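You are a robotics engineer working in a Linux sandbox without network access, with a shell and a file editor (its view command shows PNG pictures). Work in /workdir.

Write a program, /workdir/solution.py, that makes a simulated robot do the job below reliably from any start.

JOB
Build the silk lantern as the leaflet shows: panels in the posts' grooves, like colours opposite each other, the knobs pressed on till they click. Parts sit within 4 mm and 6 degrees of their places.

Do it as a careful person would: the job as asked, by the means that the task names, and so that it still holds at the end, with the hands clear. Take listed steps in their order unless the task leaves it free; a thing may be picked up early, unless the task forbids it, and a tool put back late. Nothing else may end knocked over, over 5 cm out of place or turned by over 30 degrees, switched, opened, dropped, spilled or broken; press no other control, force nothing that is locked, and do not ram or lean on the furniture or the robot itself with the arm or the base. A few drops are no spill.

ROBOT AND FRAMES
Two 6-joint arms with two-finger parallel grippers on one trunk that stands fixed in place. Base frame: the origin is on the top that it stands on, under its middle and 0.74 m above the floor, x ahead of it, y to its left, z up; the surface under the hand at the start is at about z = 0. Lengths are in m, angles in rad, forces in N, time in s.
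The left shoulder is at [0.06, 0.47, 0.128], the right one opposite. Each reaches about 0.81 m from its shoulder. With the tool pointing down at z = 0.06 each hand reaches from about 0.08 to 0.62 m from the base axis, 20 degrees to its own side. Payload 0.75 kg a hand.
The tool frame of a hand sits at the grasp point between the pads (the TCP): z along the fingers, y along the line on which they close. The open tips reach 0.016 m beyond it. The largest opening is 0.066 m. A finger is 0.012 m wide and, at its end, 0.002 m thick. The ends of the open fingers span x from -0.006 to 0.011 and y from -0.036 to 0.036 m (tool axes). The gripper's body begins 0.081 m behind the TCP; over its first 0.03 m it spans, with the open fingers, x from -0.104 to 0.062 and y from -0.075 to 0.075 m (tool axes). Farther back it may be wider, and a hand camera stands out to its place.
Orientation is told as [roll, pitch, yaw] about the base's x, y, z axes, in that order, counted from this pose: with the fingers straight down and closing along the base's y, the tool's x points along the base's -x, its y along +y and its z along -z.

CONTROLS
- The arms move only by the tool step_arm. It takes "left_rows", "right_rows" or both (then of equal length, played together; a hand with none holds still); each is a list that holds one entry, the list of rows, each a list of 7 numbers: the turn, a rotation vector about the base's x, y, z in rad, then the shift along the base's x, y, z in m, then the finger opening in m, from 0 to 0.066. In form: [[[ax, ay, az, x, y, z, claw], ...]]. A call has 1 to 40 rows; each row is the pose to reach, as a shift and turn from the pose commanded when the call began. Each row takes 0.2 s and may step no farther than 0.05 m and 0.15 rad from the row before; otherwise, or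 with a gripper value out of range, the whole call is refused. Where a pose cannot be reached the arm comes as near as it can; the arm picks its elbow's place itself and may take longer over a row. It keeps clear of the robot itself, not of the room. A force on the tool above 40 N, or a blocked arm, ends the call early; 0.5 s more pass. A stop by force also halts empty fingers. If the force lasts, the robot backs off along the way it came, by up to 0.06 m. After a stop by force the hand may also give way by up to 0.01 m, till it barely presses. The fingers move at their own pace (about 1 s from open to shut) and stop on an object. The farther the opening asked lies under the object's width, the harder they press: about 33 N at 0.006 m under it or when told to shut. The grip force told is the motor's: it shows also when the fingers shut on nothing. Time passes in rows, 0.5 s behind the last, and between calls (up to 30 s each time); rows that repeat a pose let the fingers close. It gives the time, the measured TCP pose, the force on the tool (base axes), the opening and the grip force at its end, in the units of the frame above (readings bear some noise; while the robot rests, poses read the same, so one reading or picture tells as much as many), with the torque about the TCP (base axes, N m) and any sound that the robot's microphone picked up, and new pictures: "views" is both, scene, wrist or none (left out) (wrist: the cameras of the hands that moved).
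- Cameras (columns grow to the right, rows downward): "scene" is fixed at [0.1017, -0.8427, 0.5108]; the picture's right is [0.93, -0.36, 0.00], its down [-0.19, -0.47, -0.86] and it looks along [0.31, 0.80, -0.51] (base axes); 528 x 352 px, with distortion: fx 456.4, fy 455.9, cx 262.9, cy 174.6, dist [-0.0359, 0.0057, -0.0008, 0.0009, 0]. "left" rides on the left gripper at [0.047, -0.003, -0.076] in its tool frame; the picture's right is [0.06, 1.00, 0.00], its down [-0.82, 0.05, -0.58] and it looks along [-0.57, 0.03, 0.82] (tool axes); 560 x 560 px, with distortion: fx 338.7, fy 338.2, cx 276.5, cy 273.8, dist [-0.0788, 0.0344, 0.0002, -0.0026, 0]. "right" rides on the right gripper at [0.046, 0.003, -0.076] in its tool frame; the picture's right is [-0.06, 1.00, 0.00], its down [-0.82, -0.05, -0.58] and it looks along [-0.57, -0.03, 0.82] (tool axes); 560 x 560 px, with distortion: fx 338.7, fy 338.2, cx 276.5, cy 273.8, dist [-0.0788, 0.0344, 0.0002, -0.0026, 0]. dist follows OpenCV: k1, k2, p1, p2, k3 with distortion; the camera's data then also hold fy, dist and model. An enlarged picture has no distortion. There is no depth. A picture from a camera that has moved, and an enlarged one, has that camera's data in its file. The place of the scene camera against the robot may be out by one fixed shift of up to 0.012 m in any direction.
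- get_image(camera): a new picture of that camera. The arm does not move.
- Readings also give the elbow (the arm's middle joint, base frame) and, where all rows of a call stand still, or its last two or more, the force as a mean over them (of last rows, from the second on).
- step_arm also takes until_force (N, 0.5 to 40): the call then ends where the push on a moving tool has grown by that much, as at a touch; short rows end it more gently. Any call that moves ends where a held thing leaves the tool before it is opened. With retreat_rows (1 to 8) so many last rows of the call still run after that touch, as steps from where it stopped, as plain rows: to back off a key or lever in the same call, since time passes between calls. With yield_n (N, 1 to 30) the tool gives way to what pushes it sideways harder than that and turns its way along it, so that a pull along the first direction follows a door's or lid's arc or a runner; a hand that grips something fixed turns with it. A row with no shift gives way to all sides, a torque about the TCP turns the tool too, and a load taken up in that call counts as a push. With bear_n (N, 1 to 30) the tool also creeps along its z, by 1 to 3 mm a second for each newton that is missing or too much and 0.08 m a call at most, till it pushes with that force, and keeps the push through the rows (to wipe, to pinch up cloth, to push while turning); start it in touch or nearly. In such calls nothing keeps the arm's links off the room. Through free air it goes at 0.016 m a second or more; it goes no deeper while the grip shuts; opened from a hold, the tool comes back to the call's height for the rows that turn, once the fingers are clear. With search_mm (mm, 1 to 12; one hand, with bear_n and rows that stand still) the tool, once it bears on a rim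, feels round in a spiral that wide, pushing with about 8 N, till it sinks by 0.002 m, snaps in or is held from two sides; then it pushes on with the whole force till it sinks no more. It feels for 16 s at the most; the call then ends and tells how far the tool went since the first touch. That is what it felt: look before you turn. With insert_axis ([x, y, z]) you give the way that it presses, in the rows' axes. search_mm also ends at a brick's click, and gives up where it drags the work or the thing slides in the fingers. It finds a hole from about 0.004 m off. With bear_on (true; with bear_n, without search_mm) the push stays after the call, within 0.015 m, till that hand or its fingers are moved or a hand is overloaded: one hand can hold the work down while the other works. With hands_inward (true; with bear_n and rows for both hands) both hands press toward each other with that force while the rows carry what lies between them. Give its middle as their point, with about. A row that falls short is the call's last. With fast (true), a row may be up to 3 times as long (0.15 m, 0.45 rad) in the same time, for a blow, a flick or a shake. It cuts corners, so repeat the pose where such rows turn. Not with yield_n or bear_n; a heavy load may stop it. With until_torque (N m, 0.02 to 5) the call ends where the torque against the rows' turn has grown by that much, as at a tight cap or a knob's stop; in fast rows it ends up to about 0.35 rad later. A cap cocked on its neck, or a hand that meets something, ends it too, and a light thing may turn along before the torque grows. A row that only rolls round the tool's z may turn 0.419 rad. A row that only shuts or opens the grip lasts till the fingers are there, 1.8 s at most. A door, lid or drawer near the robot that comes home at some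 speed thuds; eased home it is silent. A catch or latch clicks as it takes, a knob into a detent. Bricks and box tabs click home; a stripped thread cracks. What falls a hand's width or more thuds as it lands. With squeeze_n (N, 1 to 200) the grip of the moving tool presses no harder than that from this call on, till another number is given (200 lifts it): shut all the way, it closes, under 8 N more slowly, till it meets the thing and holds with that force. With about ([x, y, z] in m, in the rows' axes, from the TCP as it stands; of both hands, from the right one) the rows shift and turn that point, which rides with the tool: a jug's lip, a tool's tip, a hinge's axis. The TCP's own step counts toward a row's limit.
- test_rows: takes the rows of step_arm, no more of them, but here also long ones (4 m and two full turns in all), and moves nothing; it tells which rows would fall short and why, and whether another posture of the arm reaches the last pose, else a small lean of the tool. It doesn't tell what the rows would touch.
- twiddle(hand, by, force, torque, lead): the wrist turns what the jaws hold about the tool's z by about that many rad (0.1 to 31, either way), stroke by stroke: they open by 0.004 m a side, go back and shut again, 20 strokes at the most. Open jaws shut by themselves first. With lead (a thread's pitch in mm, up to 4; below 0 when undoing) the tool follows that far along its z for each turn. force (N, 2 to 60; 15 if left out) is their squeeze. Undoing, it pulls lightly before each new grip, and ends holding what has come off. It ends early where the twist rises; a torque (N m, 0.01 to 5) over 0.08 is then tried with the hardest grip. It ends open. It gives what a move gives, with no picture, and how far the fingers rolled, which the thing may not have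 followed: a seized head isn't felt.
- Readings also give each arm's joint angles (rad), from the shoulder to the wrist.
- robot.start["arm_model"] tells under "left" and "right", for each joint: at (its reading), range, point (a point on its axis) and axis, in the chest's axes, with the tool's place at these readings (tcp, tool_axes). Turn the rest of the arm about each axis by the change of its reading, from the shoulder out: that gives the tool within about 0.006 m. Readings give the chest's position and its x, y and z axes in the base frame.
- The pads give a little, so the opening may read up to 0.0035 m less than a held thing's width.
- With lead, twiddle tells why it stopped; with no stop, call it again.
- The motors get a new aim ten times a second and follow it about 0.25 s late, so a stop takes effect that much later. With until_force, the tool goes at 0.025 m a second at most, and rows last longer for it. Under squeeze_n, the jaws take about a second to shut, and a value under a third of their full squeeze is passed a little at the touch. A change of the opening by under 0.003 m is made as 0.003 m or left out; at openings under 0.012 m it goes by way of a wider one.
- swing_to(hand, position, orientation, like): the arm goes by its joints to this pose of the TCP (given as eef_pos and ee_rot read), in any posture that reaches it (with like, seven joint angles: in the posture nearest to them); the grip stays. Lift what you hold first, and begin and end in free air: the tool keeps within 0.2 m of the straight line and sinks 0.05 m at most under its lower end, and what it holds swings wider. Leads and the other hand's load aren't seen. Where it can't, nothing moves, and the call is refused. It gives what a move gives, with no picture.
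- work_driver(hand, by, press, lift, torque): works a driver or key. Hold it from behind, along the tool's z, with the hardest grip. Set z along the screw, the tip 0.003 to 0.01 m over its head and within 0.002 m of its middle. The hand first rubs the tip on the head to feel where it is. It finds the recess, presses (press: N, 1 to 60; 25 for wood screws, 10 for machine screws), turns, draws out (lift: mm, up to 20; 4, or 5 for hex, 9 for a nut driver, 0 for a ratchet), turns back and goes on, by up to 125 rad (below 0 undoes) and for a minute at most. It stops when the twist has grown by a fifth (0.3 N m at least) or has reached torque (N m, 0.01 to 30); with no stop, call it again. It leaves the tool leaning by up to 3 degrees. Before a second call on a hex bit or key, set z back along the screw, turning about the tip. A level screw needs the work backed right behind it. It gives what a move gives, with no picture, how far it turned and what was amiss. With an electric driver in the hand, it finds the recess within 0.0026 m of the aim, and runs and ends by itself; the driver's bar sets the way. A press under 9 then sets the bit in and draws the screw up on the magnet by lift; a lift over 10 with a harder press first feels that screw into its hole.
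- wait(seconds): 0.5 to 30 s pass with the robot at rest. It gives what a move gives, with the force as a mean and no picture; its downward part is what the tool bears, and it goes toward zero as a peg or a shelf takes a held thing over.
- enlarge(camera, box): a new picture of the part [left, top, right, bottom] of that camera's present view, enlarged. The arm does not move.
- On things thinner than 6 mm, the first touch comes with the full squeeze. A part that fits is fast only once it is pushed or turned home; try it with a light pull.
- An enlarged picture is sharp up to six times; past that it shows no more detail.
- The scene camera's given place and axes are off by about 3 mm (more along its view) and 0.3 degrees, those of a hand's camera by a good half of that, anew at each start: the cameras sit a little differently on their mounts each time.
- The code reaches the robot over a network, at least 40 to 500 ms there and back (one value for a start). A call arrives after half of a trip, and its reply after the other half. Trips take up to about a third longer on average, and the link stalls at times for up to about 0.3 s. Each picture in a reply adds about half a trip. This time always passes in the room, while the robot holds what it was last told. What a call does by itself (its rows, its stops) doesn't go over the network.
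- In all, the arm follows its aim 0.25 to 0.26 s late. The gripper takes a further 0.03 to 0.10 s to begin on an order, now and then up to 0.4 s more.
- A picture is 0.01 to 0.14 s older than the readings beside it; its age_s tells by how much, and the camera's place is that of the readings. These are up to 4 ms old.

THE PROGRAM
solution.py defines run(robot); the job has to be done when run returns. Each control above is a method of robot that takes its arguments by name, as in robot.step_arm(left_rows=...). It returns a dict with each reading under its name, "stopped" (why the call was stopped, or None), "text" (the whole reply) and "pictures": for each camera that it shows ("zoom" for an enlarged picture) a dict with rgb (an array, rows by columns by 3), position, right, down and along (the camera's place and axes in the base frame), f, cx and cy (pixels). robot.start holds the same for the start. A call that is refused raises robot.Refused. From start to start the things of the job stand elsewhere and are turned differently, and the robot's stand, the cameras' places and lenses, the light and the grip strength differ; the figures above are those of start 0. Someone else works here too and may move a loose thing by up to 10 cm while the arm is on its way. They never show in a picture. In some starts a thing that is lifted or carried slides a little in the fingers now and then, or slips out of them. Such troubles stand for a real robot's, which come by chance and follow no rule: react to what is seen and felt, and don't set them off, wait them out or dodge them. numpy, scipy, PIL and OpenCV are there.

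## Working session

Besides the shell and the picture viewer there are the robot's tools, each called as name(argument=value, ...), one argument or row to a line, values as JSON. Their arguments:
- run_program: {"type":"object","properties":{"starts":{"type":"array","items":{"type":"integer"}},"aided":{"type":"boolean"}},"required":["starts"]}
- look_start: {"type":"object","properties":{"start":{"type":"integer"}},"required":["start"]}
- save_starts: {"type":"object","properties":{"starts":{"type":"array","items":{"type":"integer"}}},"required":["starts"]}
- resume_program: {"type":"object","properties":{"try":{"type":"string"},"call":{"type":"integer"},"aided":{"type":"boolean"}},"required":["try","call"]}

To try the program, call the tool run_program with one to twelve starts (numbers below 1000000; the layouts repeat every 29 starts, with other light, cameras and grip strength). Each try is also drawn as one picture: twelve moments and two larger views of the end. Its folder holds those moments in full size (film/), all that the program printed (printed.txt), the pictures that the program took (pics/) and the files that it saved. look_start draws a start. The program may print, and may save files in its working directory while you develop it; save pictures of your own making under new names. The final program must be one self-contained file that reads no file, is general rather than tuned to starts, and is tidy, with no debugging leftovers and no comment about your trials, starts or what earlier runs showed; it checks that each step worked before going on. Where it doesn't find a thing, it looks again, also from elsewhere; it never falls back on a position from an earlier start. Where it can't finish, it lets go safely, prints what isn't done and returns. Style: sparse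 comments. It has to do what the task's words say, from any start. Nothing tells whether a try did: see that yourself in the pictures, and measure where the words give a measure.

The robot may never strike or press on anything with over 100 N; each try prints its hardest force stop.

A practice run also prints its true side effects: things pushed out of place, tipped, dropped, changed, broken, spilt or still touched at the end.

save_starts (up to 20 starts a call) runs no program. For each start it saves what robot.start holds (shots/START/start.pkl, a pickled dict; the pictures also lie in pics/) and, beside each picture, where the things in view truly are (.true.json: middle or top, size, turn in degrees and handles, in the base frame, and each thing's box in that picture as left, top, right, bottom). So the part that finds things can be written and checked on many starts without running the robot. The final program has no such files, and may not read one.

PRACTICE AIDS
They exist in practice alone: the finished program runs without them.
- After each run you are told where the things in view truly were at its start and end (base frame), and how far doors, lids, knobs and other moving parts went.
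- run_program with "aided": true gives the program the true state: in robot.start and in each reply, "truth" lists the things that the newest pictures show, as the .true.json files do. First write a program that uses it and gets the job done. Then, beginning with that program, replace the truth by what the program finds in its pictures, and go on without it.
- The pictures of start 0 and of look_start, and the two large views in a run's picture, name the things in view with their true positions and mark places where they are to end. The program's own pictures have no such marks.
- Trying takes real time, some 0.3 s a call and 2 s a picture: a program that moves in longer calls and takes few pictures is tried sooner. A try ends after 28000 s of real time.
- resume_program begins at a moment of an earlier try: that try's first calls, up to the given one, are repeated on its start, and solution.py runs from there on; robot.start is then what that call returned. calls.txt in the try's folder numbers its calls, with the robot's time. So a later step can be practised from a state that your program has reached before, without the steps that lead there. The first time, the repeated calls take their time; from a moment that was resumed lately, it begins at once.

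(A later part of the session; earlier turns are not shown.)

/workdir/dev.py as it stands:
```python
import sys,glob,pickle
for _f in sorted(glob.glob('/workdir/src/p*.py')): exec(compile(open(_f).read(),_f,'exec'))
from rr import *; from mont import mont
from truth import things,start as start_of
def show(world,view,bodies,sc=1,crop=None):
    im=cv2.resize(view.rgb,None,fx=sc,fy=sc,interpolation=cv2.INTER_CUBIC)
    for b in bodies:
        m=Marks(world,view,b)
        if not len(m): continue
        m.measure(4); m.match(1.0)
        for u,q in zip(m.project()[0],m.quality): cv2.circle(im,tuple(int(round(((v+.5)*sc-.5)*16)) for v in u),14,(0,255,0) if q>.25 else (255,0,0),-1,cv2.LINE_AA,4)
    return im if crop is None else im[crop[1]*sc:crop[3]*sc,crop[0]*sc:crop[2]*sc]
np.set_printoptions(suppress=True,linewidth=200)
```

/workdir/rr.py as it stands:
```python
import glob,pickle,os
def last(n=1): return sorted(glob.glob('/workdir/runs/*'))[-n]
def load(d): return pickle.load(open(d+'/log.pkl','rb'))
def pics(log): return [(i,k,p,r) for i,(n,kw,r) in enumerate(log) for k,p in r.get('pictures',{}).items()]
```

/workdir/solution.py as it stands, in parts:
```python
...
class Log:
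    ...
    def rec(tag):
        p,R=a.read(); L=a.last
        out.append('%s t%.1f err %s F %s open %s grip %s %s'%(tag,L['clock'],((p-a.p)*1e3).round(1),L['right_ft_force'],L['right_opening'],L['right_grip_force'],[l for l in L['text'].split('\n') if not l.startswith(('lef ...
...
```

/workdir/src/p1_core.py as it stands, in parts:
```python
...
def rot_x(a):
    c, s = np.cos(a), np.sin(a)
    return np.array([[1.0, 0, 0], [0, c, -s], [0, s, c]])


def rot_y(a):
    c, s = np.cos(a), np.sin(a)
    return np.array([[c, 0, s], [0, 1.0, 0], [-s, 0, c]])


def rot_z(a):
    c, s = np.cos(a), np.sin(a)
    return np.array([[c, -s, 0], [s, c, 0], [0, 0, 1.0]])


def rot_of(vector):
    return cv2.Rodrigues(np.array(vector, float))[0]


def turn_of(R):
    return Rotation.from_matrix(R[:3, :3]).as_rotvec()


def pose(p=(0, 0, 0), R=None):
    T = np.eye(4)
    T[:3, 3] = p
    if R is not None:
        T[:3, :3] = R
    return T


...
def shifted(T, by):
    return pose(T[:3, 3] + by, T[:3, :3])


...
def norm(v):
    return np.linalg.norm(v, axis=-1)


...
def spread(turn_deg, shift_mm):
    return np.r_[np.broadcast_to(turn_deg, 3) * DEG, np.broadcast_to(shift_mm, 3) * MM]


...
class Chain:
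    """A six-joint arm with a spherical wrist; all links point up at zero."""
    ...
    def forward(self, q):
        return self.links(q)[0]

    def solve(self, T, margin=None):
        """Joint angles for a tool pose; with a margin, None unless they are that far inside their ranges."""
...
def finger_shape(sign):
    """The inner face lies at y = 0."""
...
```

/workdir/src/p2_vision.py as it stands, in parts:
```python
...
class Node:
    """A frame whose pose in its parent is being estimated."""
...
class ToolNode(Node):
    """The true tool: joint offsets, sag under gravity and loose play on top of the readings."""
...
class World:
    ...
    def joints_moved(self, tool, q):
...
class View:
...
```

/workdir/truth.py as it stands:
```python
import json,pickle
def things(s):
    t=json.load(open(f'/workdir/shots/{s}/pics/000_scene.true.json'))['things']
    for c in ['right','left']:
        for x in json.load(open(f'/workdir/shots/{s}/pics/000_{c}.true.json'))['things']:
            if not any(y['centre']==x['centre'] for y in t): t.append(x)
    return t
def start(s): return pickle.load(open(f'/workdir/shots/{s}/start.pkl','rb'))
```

View /workdir/v/a.png

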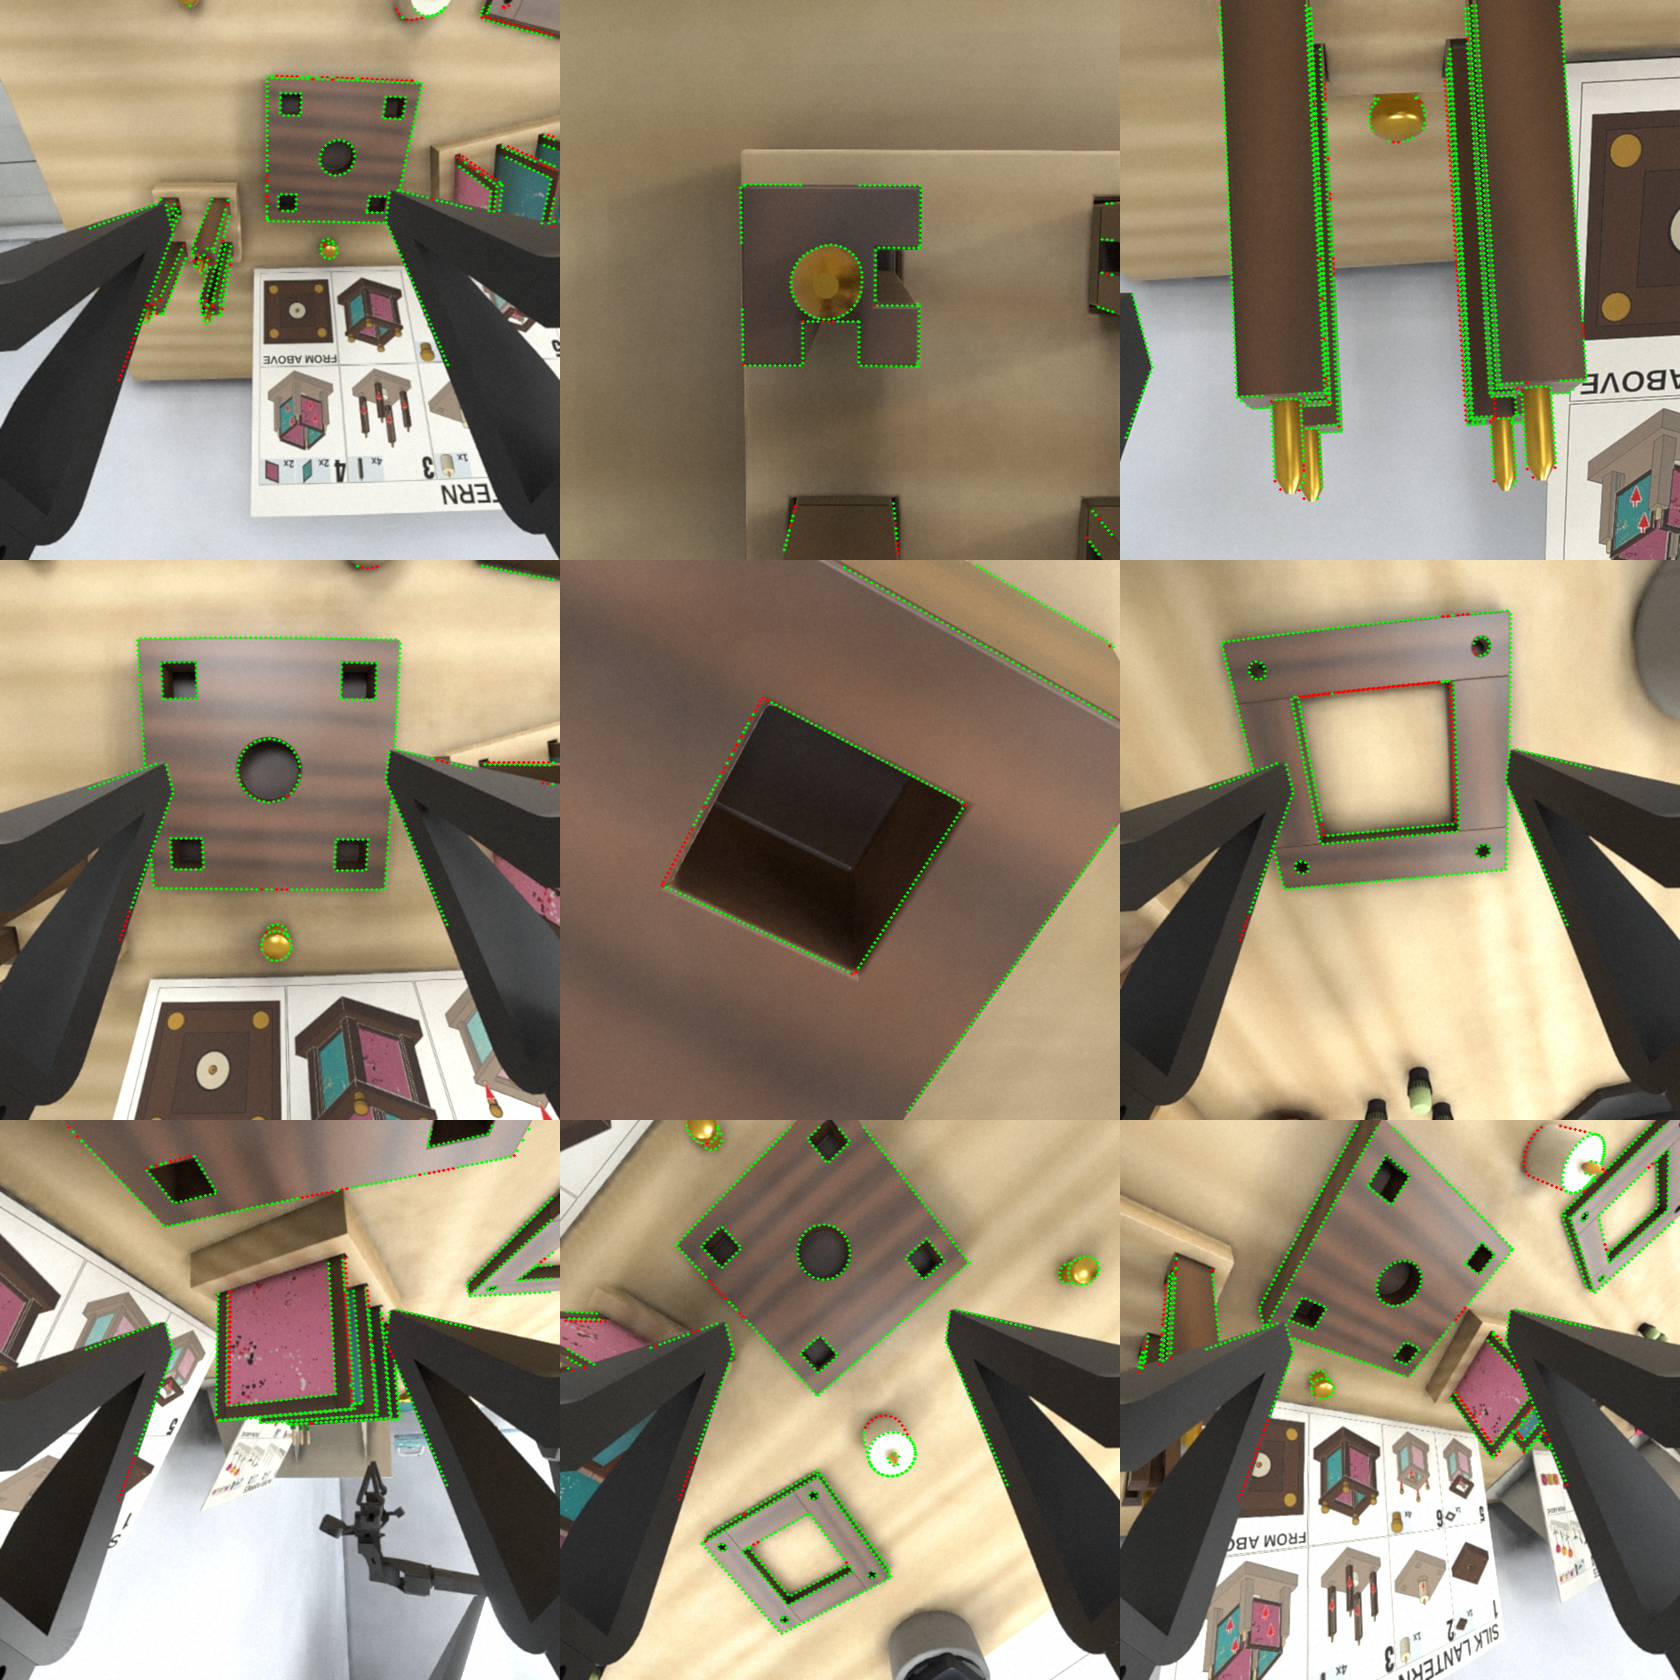

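```bash
cd /workdir; cat > src/p3_arm.py <<'E'


# ---------------------------------------------------------------- the arms

WIDE = 0.066


def read_pose(reply, side):
    return pose(reply[side + '_eef_pos'], Rotation.from_euler('xyz', reply[side + '_ee_rot']).as_matrix() @ TOOL_DOWN)


def picture_pose(picture):
    U, _, V = np.linalg.svd(np.array([picture['right'], picture['down'], picture['along']], float).T)
    return pose(picture['position'], U @ V)


class Arm:
    """Moves one arm by joint angles, leading each joint by as much as its friction holds it back."""

    STICK = np.array([4, 10, 9, 5, 5, 4]) * 1e-3

    def __init__(self, robot, world, side):
        self.robot, self.world, self.side = robot, world, side
        self.chain = Chain(robot.start, side)
        self.command = read_pose(robot.start, side)
        self.q = self.chain.solve(self.command)
        self.tool = ToolNode(world, side, None, self.chain, self.q)
        mount = inv(self.command) @ picture_pose(robot.start['pictures'][side])
        self.camera = Node(world, side + ' camera', self.tool, mount, spread(0.2, 1.8))
        self.fingers = [Node(world, 'finger', self.tool, pose(), spread(0.01, 0.01), finger_shape(s)) for s in (-1, 1)]
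        self.lead = np.array([-self.STICK, self.STICK])
        self.claw, self.held = WIDE, None
        self.note(robot.start)

    def note(self, reply):
        self.reply = reply
        self.q = self.chain.solve(read_pose(reply, self.side))
        self.world.joints_moved(self.tool, self.q)
        self.opening = reply[self.side + '_opening']
        for sign, finger in zip((-1, 1), self.fingers):
            finger.T = pose(Y * sign * self.opening / 2)

    def send(self, commands, claws, **options):
        """Plays commanded joint angles, a row each. False if the call was stopped."""
        for first in range(0, len(commands), 40):
            poses = [self.chain.forward(q) for q in commands[first:first + 40]]
            back = self.command[:3, :3].T
            rows = [np.r_[turn_of(T[:3, :3] @ back), T[:3, 3] - self.command[:3, 3], claw].tolist()
                    for T, claw in zip(poses, claws[first:])]
            self.note(self.robot.step_arm(**{self.side + '_rows': [rows]}, **options))
            self.command = poses[-1]
            if self.reply['stopped'] or 'out of reach' in self.reply['text']:
                self.command = read_pose(self.reply, self.side)
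                self.lead = np.array([-self.STICK, self.STICK])
                return False
        return True

    def follow(self, path, step=0.03, claw=None, learn=True, rest=0, **options):
        """Goes through the joint angles of path in rows of at most step (m), easing in at the end."""
        if claw is not None:
            self.claw = claw
        points = [self.q]
        for q in path:
            A, B = self.chain.forward(points[-1]), self.chain.forward(q)
            count = max(norm(B[:3, 3] - A[:3, 3]) / step, np.abs(q - points[-1]).sum() / min(0.1, 8 * step), 1)
            points += list(np.linspace(points[-1], q, int(np.ceil(count)) + 1)[1:])
        if step > 0.012 and np.abs(points[-1] - points[-2]).max() > 0.02:
            points[-1:] = [points[-1] + (points[-2] - points[-1]) * k for k in (0.45, 0.15, 0)]
        way, commands = np.zeros(6), []
        for before, q in zip(points, points[1:]):
            way = np.clip(way + (q - before) / 0.8e-3, -1, 1)
            commands.append(q + self.lead.mean(0) + way * (self.lead[1] - self.lead[0]) / 2)
        commands = self.spaced(commands) + commands[-1:] * rest
        arrived = self.send(commands, [self.claw] * len(commands), **options)
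        if arrived and learn:
            miss = np.clip(points[-1] - self.q, -0.02, 0.02) * np.abs(way)
            self.lead += miss * np.where(np.array([way < 0, way > 0]), 0.7, 0.3)
            half = np.clip((self.lead[1] - self.lead[0]) / 2, 0.5 * self.STICK, 2.5 * self.STICK)
            self.lead = self.lead.mean(0) + np.array([-half, half])
        return arrived

    def spaced(self, commands):
        """Adds rows wherever one would step too far."""
        out, last = [], self.chain.solve(self.command)
        for q in commands:
            A, B = self.chain.forward(last), self.chain.forward(q)
            count = max(norm(B[:3, 3] - A[:3, 3]) / 0.044, norm(turn_of(inv(A) @ B)) / 0.135, 1)
            out += list(np.linspace(last, q, int(np.ceil(count)) + 1)[1:])
            last = q
        return out

    def look(self):
        return self.view_of(self.robot.get_image(camera=self.side)['pictures'][self.side])

    def view_of(self, picture):
        return View(picture, self.camera)
E
cat >> dev.py <<'E'
E
cat > devlog.py <<'E'
import pickle as _pk, traceback as _tb
class Log:
    def __init__(s,robot): s.r=robot; s.log=[('start',{},robot.start)]; s.start=robot.start; s.Refused=robot.Refused
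    def __getattr__(s,n):
        f=getattr(s.r,n)
        def g(**kw):
            r=f(**kw); s.log.append((n,kw,r)); return r
        return g
    def save(s): _pk.dump(s.log,open('log.pkl','wb'))
E
cat > e5.py <<'E'
def run(robot):
    robot=Log(robot); w=World(); a=Arm(robot,w,'right'); rng=np.random.default_rng(int(robot.start['right_eef_pos'][0]*1e4)); rec=[]
    base=[t for t in robot.start['truth'] if 'base' in t['name']][0]['centre']
    def go(q,tag,**kw):
        q0=a.q.copy(); lead=a.lead.copy(); ok=a.follow([q],**kw); rec.append((tag,len(robot.log)-1,q0,q,a.q.copy(),a.chain.solve(a.command),lead,ok))
    n=0
    while n<11:
        R=rot_z(rng.uniform(-1.5,2.6))@rot_y(rng.uniform(-0.4,0.3))@rot_x(rng.normal()*0.12)@TOOL_DOWN
        d=R@[-np.sin(0.25),0,np.cos(0.25)]; p=np.array(base)-d*rng.uniform(0.26,0.38)-R@[0.046,0,-0.076]+rng.normal(size=3)*0.02
        T=pose(p,R); q=a.chain.solve(T,0.1)
        if q is None or p[2]<0.215 or p[0]>0.46: continue
        if min(a.chain.forward(a.q+(q-a.q)*t)[2,3] for t in np.linspace(0,1,9))<0.21: continue
        n+=1; go(q,'far')
        for k in range(3): go(q,'fix%d'%k)
        a.look()
        for j in range(2):
            T2=pose(p+rng.normal(size=3)*0.0025,rot_of(rng.normal(size=3)*0.01)@R); q=a.chain.solve(T2); go(q,'near')
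            for k in range(2): go(q,'nfix%d'%k)
            a.look()
        go(a.chain.solve(shifted(a.chain.forward(a.q),-0.005*Z)),'down',step=0.002); a.look()
    robot.save(); _pk.dump(rec,open('rec.pkl','wb'))
E
cat src/p[123]*.py devlog.py e5.py > solution.py
```

```text
(no output)
```

run_program(
  starts=[1,3,12,24],
  aided=true,
)

```text
start 1: the program ran to its end; ended at 230 s after 167 calls; force stops 0; side effects: none; picture: runs/007_start1/film.png
truly, at the start (base frame, m): lantern base middle [0.301, -0.208, 0.015], turned -2.0 degrees; battery candle middle [0.157, -0.326, 0.033], turned 5.0 degrees; grooved post middle [0.371, -0.395, 0.088], turned -92.0 degrees; grooved post middle [0.369, -0.455, 0.088], turned -2.0 degrees; grooved post middle [0.429, -0.457, 0.088], turned -92.0 degrees; grooved post middle [0.431, -0.397, 0.088], turned 178.0 degrees; pink silk panel middle [0.491, 0.101, 0.065], turned -7.0 degrees; teal silk panel middle [0.486, 0.059, 0.065], turned -7.0 degrees; pink silk panel middle [0.475, -0.036, 0.065], turned -7.0 degrees; teal silk panel middle [0.481, 0.014, 0.065], turned -7.0 degrees; lantern frame middle [0.235, 0.023, 0.006], turned -75.0 degrees; brass knob middle [0.175, -0.21, 0.013], turned 87.0 degrees; brass knob middle [0.13, -0.228, 0.013], turned 12.0 degrees; brass knob middle [0.498, -0.337, 0.013], turned 56.0 degrees; brass knob middle [0.537, -0.447, 0.013], turned -48.0 degrees; stepped block middle [0.365, 0.55, 0.027], turned -90.0 degrees
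truly, at the end (base frame, m): lantern base middle [0.301, -0.208, 0.015], turned -2.0 degrees; battery candle middle [0.157, -0.326, 0.033], turned 5.0 degrees; grooved post middle [0.371, -0.395, 0.088], turned -92.0 degrees; grooved post middle [0.369, -0.455, 0.088], turned -2.0 degrees; grooved post middle [0.429, -0.457, 0.088], turned -92.0 degrees; grooved post middle [0.431, -0.397, 0.088], turned 178.0 degrees; pink silk panel middle [0.491, 0.101, 0.065], turned -7.0 degrees; teal silk panel middle [0.486, 0.059, 0.065], turned -7.0 degrees; pink silk panel middle [0.475, -0.036, 0.065], turned -7.0 degrees; teal silk panel middle [0.481, 0.014, 0.065], turned -7.0 degrees; lantern frame middle [0.235, 0.023, 0.006], turned -75.0 degrees; brass knob middle [0.175, -0.21, 0.013], turned 87.0 degrees; brass knob middle [0.13, -0.228, 0.013], turned 12.0 degrees; brass knob middle [0.498, -0.337, 0.013], turned 56.0 degrees; brass knob middle [0.537, -0.447, 0.013], turned -48.0 degrees; stepped block middle [0.365, 0.55, 0.027], turned -90.0 degrees

start 3: the program ran to its end; ended at 187 s after 165 calls; force stops 0; side effects: none; picture: runs/007_start3/film.png
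truly, at the start (base frame, m): lantern base middle [0.465, -0.208, 0.015], turned -91.0 degrees; battery candle middle [0.638, -0.464, 0.033], turned -34.0 degrees; grooved post middle [0.379, -0.361, 0.088], turned -89.0 degrees; grooved post middle [0.381, -0.421, 0.088], turned 1.0 degrees; grooved post middle [0.441, -0.42, 0.088], turned -89.0 degrees; grooved post middle [0.439, -0.36, 0.088], turned -179.0 degrees; pink silk panel middle [0.453, 0.162, 0.065], turned 5.0 degrees; teal silk panel middle [0.456, 0.121, 0.065], turned 5.0 degrees; pink silk panel middle [0.464, 0.025, 0.065], turned 5.0 degrees; teal silk panel middle [0.46, 0.075, 0.065], turned 5.0 degrees; lantern frame middle [0.2, 0.116, 0.006], turned -136.0 degrees; brass knob middle [0.401, -0.072, 0.013], turned 49.0 degrees; brass knob middle [0.275, -0.353, 0.013], turned -94.0 degrees; brass knob middle [0.497, -0.35, 0.013], turned -42.0 degrees; brass knob middle [0.582, -0.47, 0.013], turned -66.0 degrees; panel holder middle [0.458, 0.096, 0.014], turned -85.0 degrees
truly, at the end (base frame, m): lantern base middle [0.465, -0.208, 0.015], turned -91.0 degrees; battery candle middle [0.638, -0.464, 0.033], turned -34.0 degrees; grooved post middle [0.379, -0.361, 0.088], turned -89.0 degrees; grooved post middle [0.381, -0.421, 0.088], turned 1.0 degrees; grooved post middle [0.441, -0.42, 0.088], turned -89.0 degrees; grooved post middle [0.439, -0.36, 0.088], turned -179.0 degrees; pink silk panel middle [0.453, 0.162, 0.065], turned 5.0 degrees; teal silk panel middle [0.456, 0.121, 0.065], turned 5.0 degrees; pink silk panel middle [0.464, 0.025, 0.065], turned 5.0 degrees; teal silk panel middle [0.46, 0.075, 0.065], turned 5.0 degrees; lantern frame middle [0.2, 0.116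, 0.006], turned -136.0 degrees; brass knob middle [0.401, -0.072, 0.013], turned 49.0 degrees; brass knob middle [0.275, -0.353, 0.013], turned -94.0 degrees; brass knob middle [0.497, -0.35, 0.013], turned -42.0 degrees; brass knob middle [0.582, -0.47, 0.013], turned -66.0 degrees; panel holder middle [0.458, 0.096, 0.014], turned -85.0 degrees

start 12: the program ran to its end; ended at 194 s after 167 calls; force stops 0; side effects: none; picture: runs/007_start12/film.png
truly, at the start (base frame, m): lantern base middle [0.21, -0.138, 0.015], turned -73.0 degrees; battery candle middle [0.508, -0.202, 0.033], turned -128.0 degrees; grooved post middle [0.409, -0.408, 0.088], turned -63.0 degrees; grooved post middle [0.437, -0.461, 0.088], turned 27.0 degrees; grooved post middle [0.49, -0.434, 0.088], turned -63.0 degrees; grooved post middle [0.462, -0.381, 0.088], turned -153.0 degrees; pink silk panel middle [0.491, 0.131, 0.065], turned -7.0 degrees; teal silk panel middle [0.487, 0.09, 0.065], turned -7.0 degrees; pink silk panel middle [0.475, -0.006, 0.065], turned -7.0 degrees; teal silk panel middle [0.481, 0.044, 0.065], turned -7.0 degrees; lantern frame middle [0.262, 0.128, 0.006], turned -13.0 degrees; brass knob middle [0.285, -0.286, 0.013], turned -57.0 degrees; brass knob middle [0.255, -0.53, 0.013], turned 41.0 degrees; brass knob middle [0.154, -0.358, 0.013], turned -48.0 degrees; brass knob middle [0.386, -0.035, 0.013], turned 101.0 degrees; stepped block middle [0.365, 0.55, 0.027], turned -90.0 degrees
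truly, at the end (base frame, m): lantern base middle [0.21, -0.138, 0.015], turned -73.0 degrees; battery candle middle [0.508, -0.202, 0.033], turned -128.0 degrees; grooved post middle [0.409, -0.408, 0.088], turned -63.0 degrees; grooved post middle [0.437, -0.461, 0.088], turned 27.0 degrees; grooved post middle [0.49, -0.434, 0.088], turned -63.0 degrees; grooved post middle [0.462, -0.381, 0.088], turned -153.0 degrees; pink silk panel middle [0.491, 0.131, 0.065], turned -7.0 degrees; teal silk panel middle [0.487, 0.09, 0.065], turned -7.0 degrees; pink silk panel middle [0.475, -0.006, 0.065], turned -7.0 degrees; teal silk panel middle [0.481, 0.044, 0.065], turned -7.0 degrees; lantern frame middle [0.262, 0.128, 0.006], turned -13.0 degrees; brass knob middle [0.285, -0.286, 0.013], turned -57.0 degrees; brass knob middle [0.154, -0.358, 0.013], turned -48.0 degrees; brass knob middle [0.386, -0.035, 0.013], turned 101.0 degrees; stepped block middle [0.365, 0.55, 0.027], turned -90.0 degrees; small pink petal cup middle [0.485, 0.55, 0.014], turned -40.0 degrees

start 24: the program ran to its end; ended at 215 s after 167 calls; force stops 0; side effects: none; picture: runs/007_start24/film.png
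truly, at the start (base frame, m): lantern base middle [0.374, -0.195, 0.015], turned 95.0 degrees; battery candle middle [0.175, -0.19, 0.033], turned 134.0 degrees; grooved post middle [0.345, -0.407, 0.088], turned -84.0 degrees; grooved post middle [0.352, -0.467, 0.088], turned 6.0 degrees; grooved post middle [0.411, -0.461, 0.088], turned -84.0 degrees; grooved post middle [0.405, -0.401, 0.088], turned -174.0 degrees; pink silk panel middle [0.434, 0.138, 0.065], turned -13.0 degrees; teal silk panel middle [0.424, 0.097, 0.065], turned -13.0 degrees; pink silk panel middle [0.403, 0.003, 0.065], turned -13.0 degrees; teal silk panel middle [0.414, 0.053, 0.065], turned -13.0 degrees; lantern frame middle [0.191, 0.094, 0.006], turned 34.0 degrees; brass knob middle [0.121, -0.128, 0.013], turned 118.0 degrees; brass knob middle [0.248, -0.221, 0.013], turned 84.0 degrees; brass knob middle [0.219, -0.065, 0.013], turned 10.0 degrees; brass knob middle [0.484, -0.287, 0.013], turned 92.0 degrees; panel holder middle [0.419, 0.073, 0.014], turned -103.0 degrees
truly, at the end (base frame, m): lantern base middle [0.374, -0.195, 0.015], turned 95.0 degrees; battery candle middle [0.175, -0.19, 0.033], turned 134.0 degrees; grooved post middle [0.345, -0.407, 0.088], turned -84.0 degrees; grooved post middle [0.352, -0.467, 0.088], turned 6.0 degrees; grooved post middle [0.411, -0.461, 0.088], turned -84.0 degrees; grooved post middle [0.405, -0.401, 0.088], turned -174.0 degrees; pink silk panel middle [0.434, 0.138, 0.065], turned -13.0 degrees; teal silk panel middle [0.424, 0.097, 0.065], turned -13.0 degrees; pink silk panel middle [0.403, 0.003, 0.065], turned -13.0 degrees; teal silk panel middle [0.414, 0.053, 0.065], turned -13.0 degrees; lantern frame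 middle [0.191, 0.094, 0.006], turned 34.0 degrees; brass knob middle [0.121, -0.128, 0.013], turned 118.0 degrees; brass knob middle [0.248, -0.221, 0.013], turned 84.0 degrees; brass knob middle [0.219, -0.065, 0.013], turned 10.0 degrees; brass knob middle [0.484, -0.287, 0.013], turned 92.0 degrees; panel holder middle [0.419, 0.073, 0.014], turned -103.0 degrees
```

```bash
cd /workdir && ls && ls runs && wc -l src/*.py && cat src/p1_core.py
```

```text
c1.py
c2.py
c3.py
cal0.py
dev.py
devlog.py
e1.py
e2.py
e3.py
e4.py
e5.py
kin0.py
lib0.py
mont.py
pics
rr.py
runs
shots
solution.py
src
start0
t1.py
truth.py
v
003_start0
004_start0
005_start0
006_start0
007_start1
007_start12
007_start24
007_start3
  318 src/p1_core.py
  373 src/p2_vision.py
   96 src/p3_arm.py
  787 total
"""Builds the silk lantern: candle, posts, panels, frame, knobs.

Every part is tracked by fitting its model to the edges in the hand cameras' pictures. The same
filter learns how far the arms are from their readings. Each part is steered home by sight.
"""
import itertools

import cv2
import numpy as np
from scipy.spatial import ConvexHull
from scipy.spatial.transform import Rotation

MM = 0.001
DEG = np.pi / 180
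X, Y, Z = np.eye(3)
TOOL_DOWN = np.diag([-1.0, 1.0, -1.0])
RNG = np.random.default_rng(0)


class Trouble(Exception):
    """A step did not work."""


# ---------------------------------------------------------------- poses

def rot_x(a):
    c, s = np.cos(a), np.sin(a)
    return np.array([[1.0, 0, 0], [0, c, -s], [0, s, c]])


def rot_y(a):
    c, s = np.cos(a), np.sin(a)
    return np.array([[c, 0, s], [0, 1.0, 0], [-s, 0, c]])


def rot_z(a):
    c, s = np.cos(a), np.sin(a)
    return np.array([[c, -s, 0], [s, c, 0], [0, 0, 1.0]])


def rot_of(vector):
    return cv2.Rodrigues(np.array(vector, float))[0]


def turn_of(R):
    return Rotation.from_matrix(R[:3, :3]).as_rotvec()


def pose(p=(0, 0, 0), R=None):
    T = np.eye(4)
    T[:3, 3] = p
    if R is not None:
        T[:3, :3] = R
    return T


def inv(T):
    return pose(-T[:3, 3] @ T[:3, :3], T[:3, :3].T)


def apply(T, points):
    return np.asarray(points, float) @ T[:3, :3].T + T[:3, 3]


def shifted(T, by):
    return pose(T[:3, 3] + by, T[:3, :3])


def skew(v):
    return np.array([[0, -v[2], v[1]], [v[2], 0, -v[0]], [-v[1], v[0], 0]])


def adjoint(T):
    A = np.zeros((6, 6))
    A[:3, :3] = A[3:, 3:] = T[:3, :3]
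    A[3:, :3] = skew(T[:3, 3]) @ T[:3, :3]
    return A


def norm(v):
    return np.linalg.norm(v, axis=-1)


def unit(v):
    v = np.asarray(v, float)
    return v / (norm(v)[..., None] + 1e-12)


def yaw_of(T):
    return np.arctan2(T[1, 0], T[0, 0])


def tilt_of(T):
    return np.arccos(np.clip(T[2, 2], -1, 1))


def blend(A, B, t):
    return pose(A[:3, 3] + t * (B[:3, 3] - A[:3, 3]), rot_of(t * turn_of(B[:3, :3] @ A[:3, :3].T)) @ A[:3, :3])


def spread(turn_deg, shift_mm):
    return np.r_[np.broadcast_to(turn_deg, 3) * DEG, np.broadcast_to(shift_mm, 3) * MM]


# ---------------------------------------------------------------- kinematics

class Chain:
    """A six-joint arm with a spherical wrist; all links point up at zero."""

    def __init__(self, start, side):
        model = start['arm_model'][side]
        points = np.array(model['point'])
        self.shoulder = points[1] + np.round(start['chest position'], 3)
        self.upper, self.fore = norm(points[3] - points[1]), norm(points[5] - points[3])
        self.hand = round(norm(model['tcp'] - points[5]), 3)
        outward = np.cross(model['axis'][1], Z) @ (points[3] - points[1])
        self.bend = np.arctan2(outward, points[3, 2] - points[1, 2]) - model['at'][1]
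        self.low, self.high = np.array(model['range'])[[0, 1, 3, 4, 5, 6]].T.copy()
        self.low[2] = self.bend + 0.26
        self.low[4] = 0.22

    def links(self, q):
        """The tool's pose, the joints' axes and a point on each."""
        A = rot_z(q[0])
        B = A @ rot_y(q[1] + q[2])
        C = B @ rot_z(q[3])
        R = C @ rot_y(q[4]) @ rot_z(q[5])
        lean = q[1] + self.bend
        elbow = self.shoulder + self.upper * (A[:, 0] * np.sin(lean) + Z * np.cos(lean))
        wrist = elbow + self.fore * B[:, 2]
        axes = np.array([Z, A[:, 1], A[:, 1], B[:, 2], C[:, 1], R[:, 2]])
        points = np.array([self.shoulder, self.shoulder, elbow, wrist, wrist, wrist])
        return pose(wrist + self.hand * R[:, 2], R), axes, points

    def forward(self, q):
        return self.links(q)[0]

    def solve(self, T, margin=None):
        """Joint angles for a tool pose; with a margin, None unless they are that far inside their ranges."""
        w = T[:3, 3] - self.hand * T[:3, 2] - self.shoulder
        c = (w @ w - self.upper ** 2 - self.fore ** 2) / (2 * self.upper * self.fore)
        b = np.arccos(np.clip(c, -1, 1))
        lean = np.arctan2(np.hypot(w[0], w[1]), w[2]) - np.arctan2(self.fore * np.sin(b), self.upper + self.fore * np.cos(b))
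        waist = np.arctan2(w[1], w[0])
        M = (rot_z(waist) @ rot_y(lean + b)).T @ T[:3, :3]
        q = np.array([waist, lean - self.bend, b + self.bend, np.arctan2(M[1, 2], M[0, 2]),
                      np.arccos(np.clip(M[2, 2], -1, 1)), np.arctan2(M[2, 1], -M[2, 0])])
        return q if margin is None or self.room(q) >= margin else None

    def room(self, q):
        return min((q - self.low).min(), (self.high - q).min())


# ---------------------------------------------------------------- shapes

TABLE, WOOD, BRASS, WAX, FLAME, PINK, TEAL, BLACK, PINE = range(9)
SIDES = 12
PITCH = 54 * MM
CORNERS = [np.array([sx * PITCH, sy * PITCH, 0]) for sx, sy in ((-1, -1), (1, -1), (1, 1), (-1, 1))]
BASE_TOP = 30 * MM
SOCKET_FLOOR = 10 * MM
CANDLE_FLOOR = 14 * MM
POST_WOOD = 136 * MM
POST_TIP = 159 * MM
PANEL_W, PANEL_H = 96 * MM, 114 * MM
FRAME_H = 12 * MM
STAND_FLOOR = 8 * MM
STAND_TOP = 28 * MM


class Shape:
    """Convex solids, plus the edges and round outlines that show in a picture. Given in mm."""

    def __init__(self):
        self.planes, self.stuff, self.corners, self.edges, self.rounds = [], [], [], [], []

    def solid(self, points, stuff):
        points = np.array(points, float) * MM
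        planes = np.unique(ConvexHull(points).equations.round(7), axis=0)
        self.planes.append(np.resize(planes, (SIDES + 2, 4)))
        self.stuff.append(stuff)
        self.corners.append(points)

    def edge(self, a, b, slack=0.15, dark=(0, 0, 0), border=False):
        """dark points to the darker side; a border counts only where two materials meet."""
        self.edges.append(np.r_[np.array(a) * MM, np.array(b) * MM, dark, slack * MM, border, 1])

    def loop(self, points, slack=0.15, hole=False, border=False):
        points = np.array(points, float)
        for a, b in zip(points, np.roll(points, -1, 0)):
            self.edge(a, b, slack, unit(points.mean(0) - (a + b) / 2) * hole, border)
            self.edges[-1][-1] = max(1, len(points) / 4) if hole else 1

    def box(self, low, high, stuff, edges=True):
        points = np.array(list(itertools.product(*zip(low, high))), float)
        self.solid(points, stuff)
        for a, b in itertools.combinations(points, 2):
            if edges and (a != b).sum() == 1:
                self.edge(a, b)

    def turned(self, profile, stuff, slack=0.15, solid=None):
        self.rounds.append((np.concatenate([ring(r, z, 40) for r, z in profile]) * MM, slack * MM))
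        r, low, high = solid or (max(r for r, _ in profile), profile[0][1], profile[-1][1])
        self.solid(np.r_[ring(r, low, SIDES), ring(r, high, SIDES)], stuff)

    def done(self):
        self.planes, self.stuff = np.array(self.planes), np.array(self.stuff)
        self.edges = np.array(self.edges).reshape(-1, 12)
        points = np.concatenate(self.corners)
        self.middle = (points.min(0) + points.max(0)) / 2
        self.radius = norm(points - self.middle).max()
        return self


def ring(r, z, n, at=(0, 0)):
    a = np.arange(n) * 2 * np.pi / n
    return np.c_[at[0] + r * np.cos(a), at[1] + r * np.sin(a), np.full(n, z)]


def square(half, z, at=(0, 0)):
    return np.array([[at[0] + sx * half, at[1] + sy * half, z] for sx, sy in ((-1, -1), (1, -1), (1, 1), (-1, 1))])


def base_shape():
    s = Shape()
    s.box((-78, -78, 0), (78, 78, 30), WOOD)
    for c in CORNERS:
        s.loop(square(10.6, 29.6, c / MM), 0.4, hole=True)
    s.loop(ring(19.8, 29.6, 16), 0.5, hole=True)
    return s.done()


def groove_edges(s, R):
    def at(*p):
        return R @ p
    for y in (-3.2, 3.2):
        s.edge(at(10, y, 136), at(5, y, 136), 0.1)
        s.edge(at(10, y, 136), at(10, y, 20), 0.15, dark=at(0, -np.sign(y), 0))
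    s.edge(at(5, -3.2, 136), at(5, 3.2, 136), 0.1)


def post_shape(grooves=(0, 1)):
    """The grooves face +x and +y."""
    s = Shape()
    s.box((-10, -10, 0), (10, 10, 136), WOOD, edges=False)
    s.loop(square(10, 0))
    for k in range(4):
        R = rot_z(k * np.pi / 2)
        s.edge(R @ (10, 10, 0), R @ (10, 10, 136))
        for y in (-1, 1):
            s.edge(R @ (10, 10 * y, 136), R @ (10, 3.2 * y, 136), 0.1)
        if k in grooves:
            groove_edges(s, R)
    s.turned([(3.5, 136), (3.5, 155), (1.2, 159)], BRASS, 0.1, solid=(3.5, 136, 157))
    return s.done()


def panel_shape(colour):
    s = Shape()
    for low, high in (((-48, 0), (-39, 114)), ((39, 0), (48, 114)), ((-39, 0), (39, 9)), ((-39, 105), (39, 114))):
        s.box((low[0], -2.5, low[1]), (high[0], 2.5, high[1]), WOOD, edges=False)
    s.box((-39, -0.5, 9), (39, 0.5, 105), colour, edges=False)
    outline = [(-48, 0), (48, 0), (48, 114), (-48, 114)]
    for x, z in outline:
        s.edge((x, -2.5, z), (x, 2.5, z))
    for y in (-1, 1):
        s.loop([(x, 2.5 * y, z) for x, z in outline])
        for depth in (2.5, 0.5):
            s.loop([(x, depth * y, z) for x, z in ((-39, 9), (39, 9), (39, 105), (-39, 105))], 0.25, border=True)
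    return s.done()


def frame_shape():
    s = Shape()
    for k in range(4):
        s.solid(np.array(list(itertools.product((-68, 68), (40, 68), (0, 12)))) @ rot_z(k * np.pi / 2), WOOD)
    for half in (40, 68):
        s.loop(square(half, 0), 0.2)
        s.loop(square(half, 12))
    for a, b in zip(square(68, 0), square(68, 12)):
        s.edge(a, b)
    for c in CORNERS:
        s.loop(ring(4.2, 12, 8, c / MM), 0.2, hole=True)
    return s.done()


def candle_shape():
    s = Shape()
    s.turned([(19, 0), (19, 45)], WAX, 0.2)
    s.loop(ring(19, 45, 24), 0.2)
    s.turned([(1.5, 45), (4.3, 52), (3.5, 57), (0.6, 65)], FLAME, 0.4, solid=(3.5, 45, 61))
    return s.done()


def knob_shape():
    s = Shape()
    s.turned([(8.3, 0), (8.3, 12)], BRASS, 0.2)
    s.turned([(8.6, 12), (10.6, 15), (11, 18.5), (9.8, 22), (6, 24.3), (1, 25)], BRASS, 0.25, solid=(10, 13.5, 23))
    return s.done()


def plain_shape(low, high, stuff, edges=False):
    s = Shape()
    s.box(low, high, stuff, edges)
    return s.done()


def finger_shape(sign):
    """The inner face lies at y = 0."""
    def slab(z, x0, x1, depth):
        return [(x, y * sign, z) for x in (x0, x1) for y in (0, depth)]
    s = Shape()
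    s.solid(slab(16, -2.5, 7.5, 2) + slab(-50, -11, 16, 42), BLACK)
    s.solid(slab(-50, -11, 16, 42) + slab(-81, -15, 22, 42), BLACK)
    s.edge((7.5, 0, 16), (-2.5, 0, 16), 0.3)
    s.edge((-2.5, 0, 16), (-9, 0, -35), 0.3)
    s.edge((7.5, 2 * sign, 16), (10, 14 * sign, -3.8), 0.5)
    return s.done()
```

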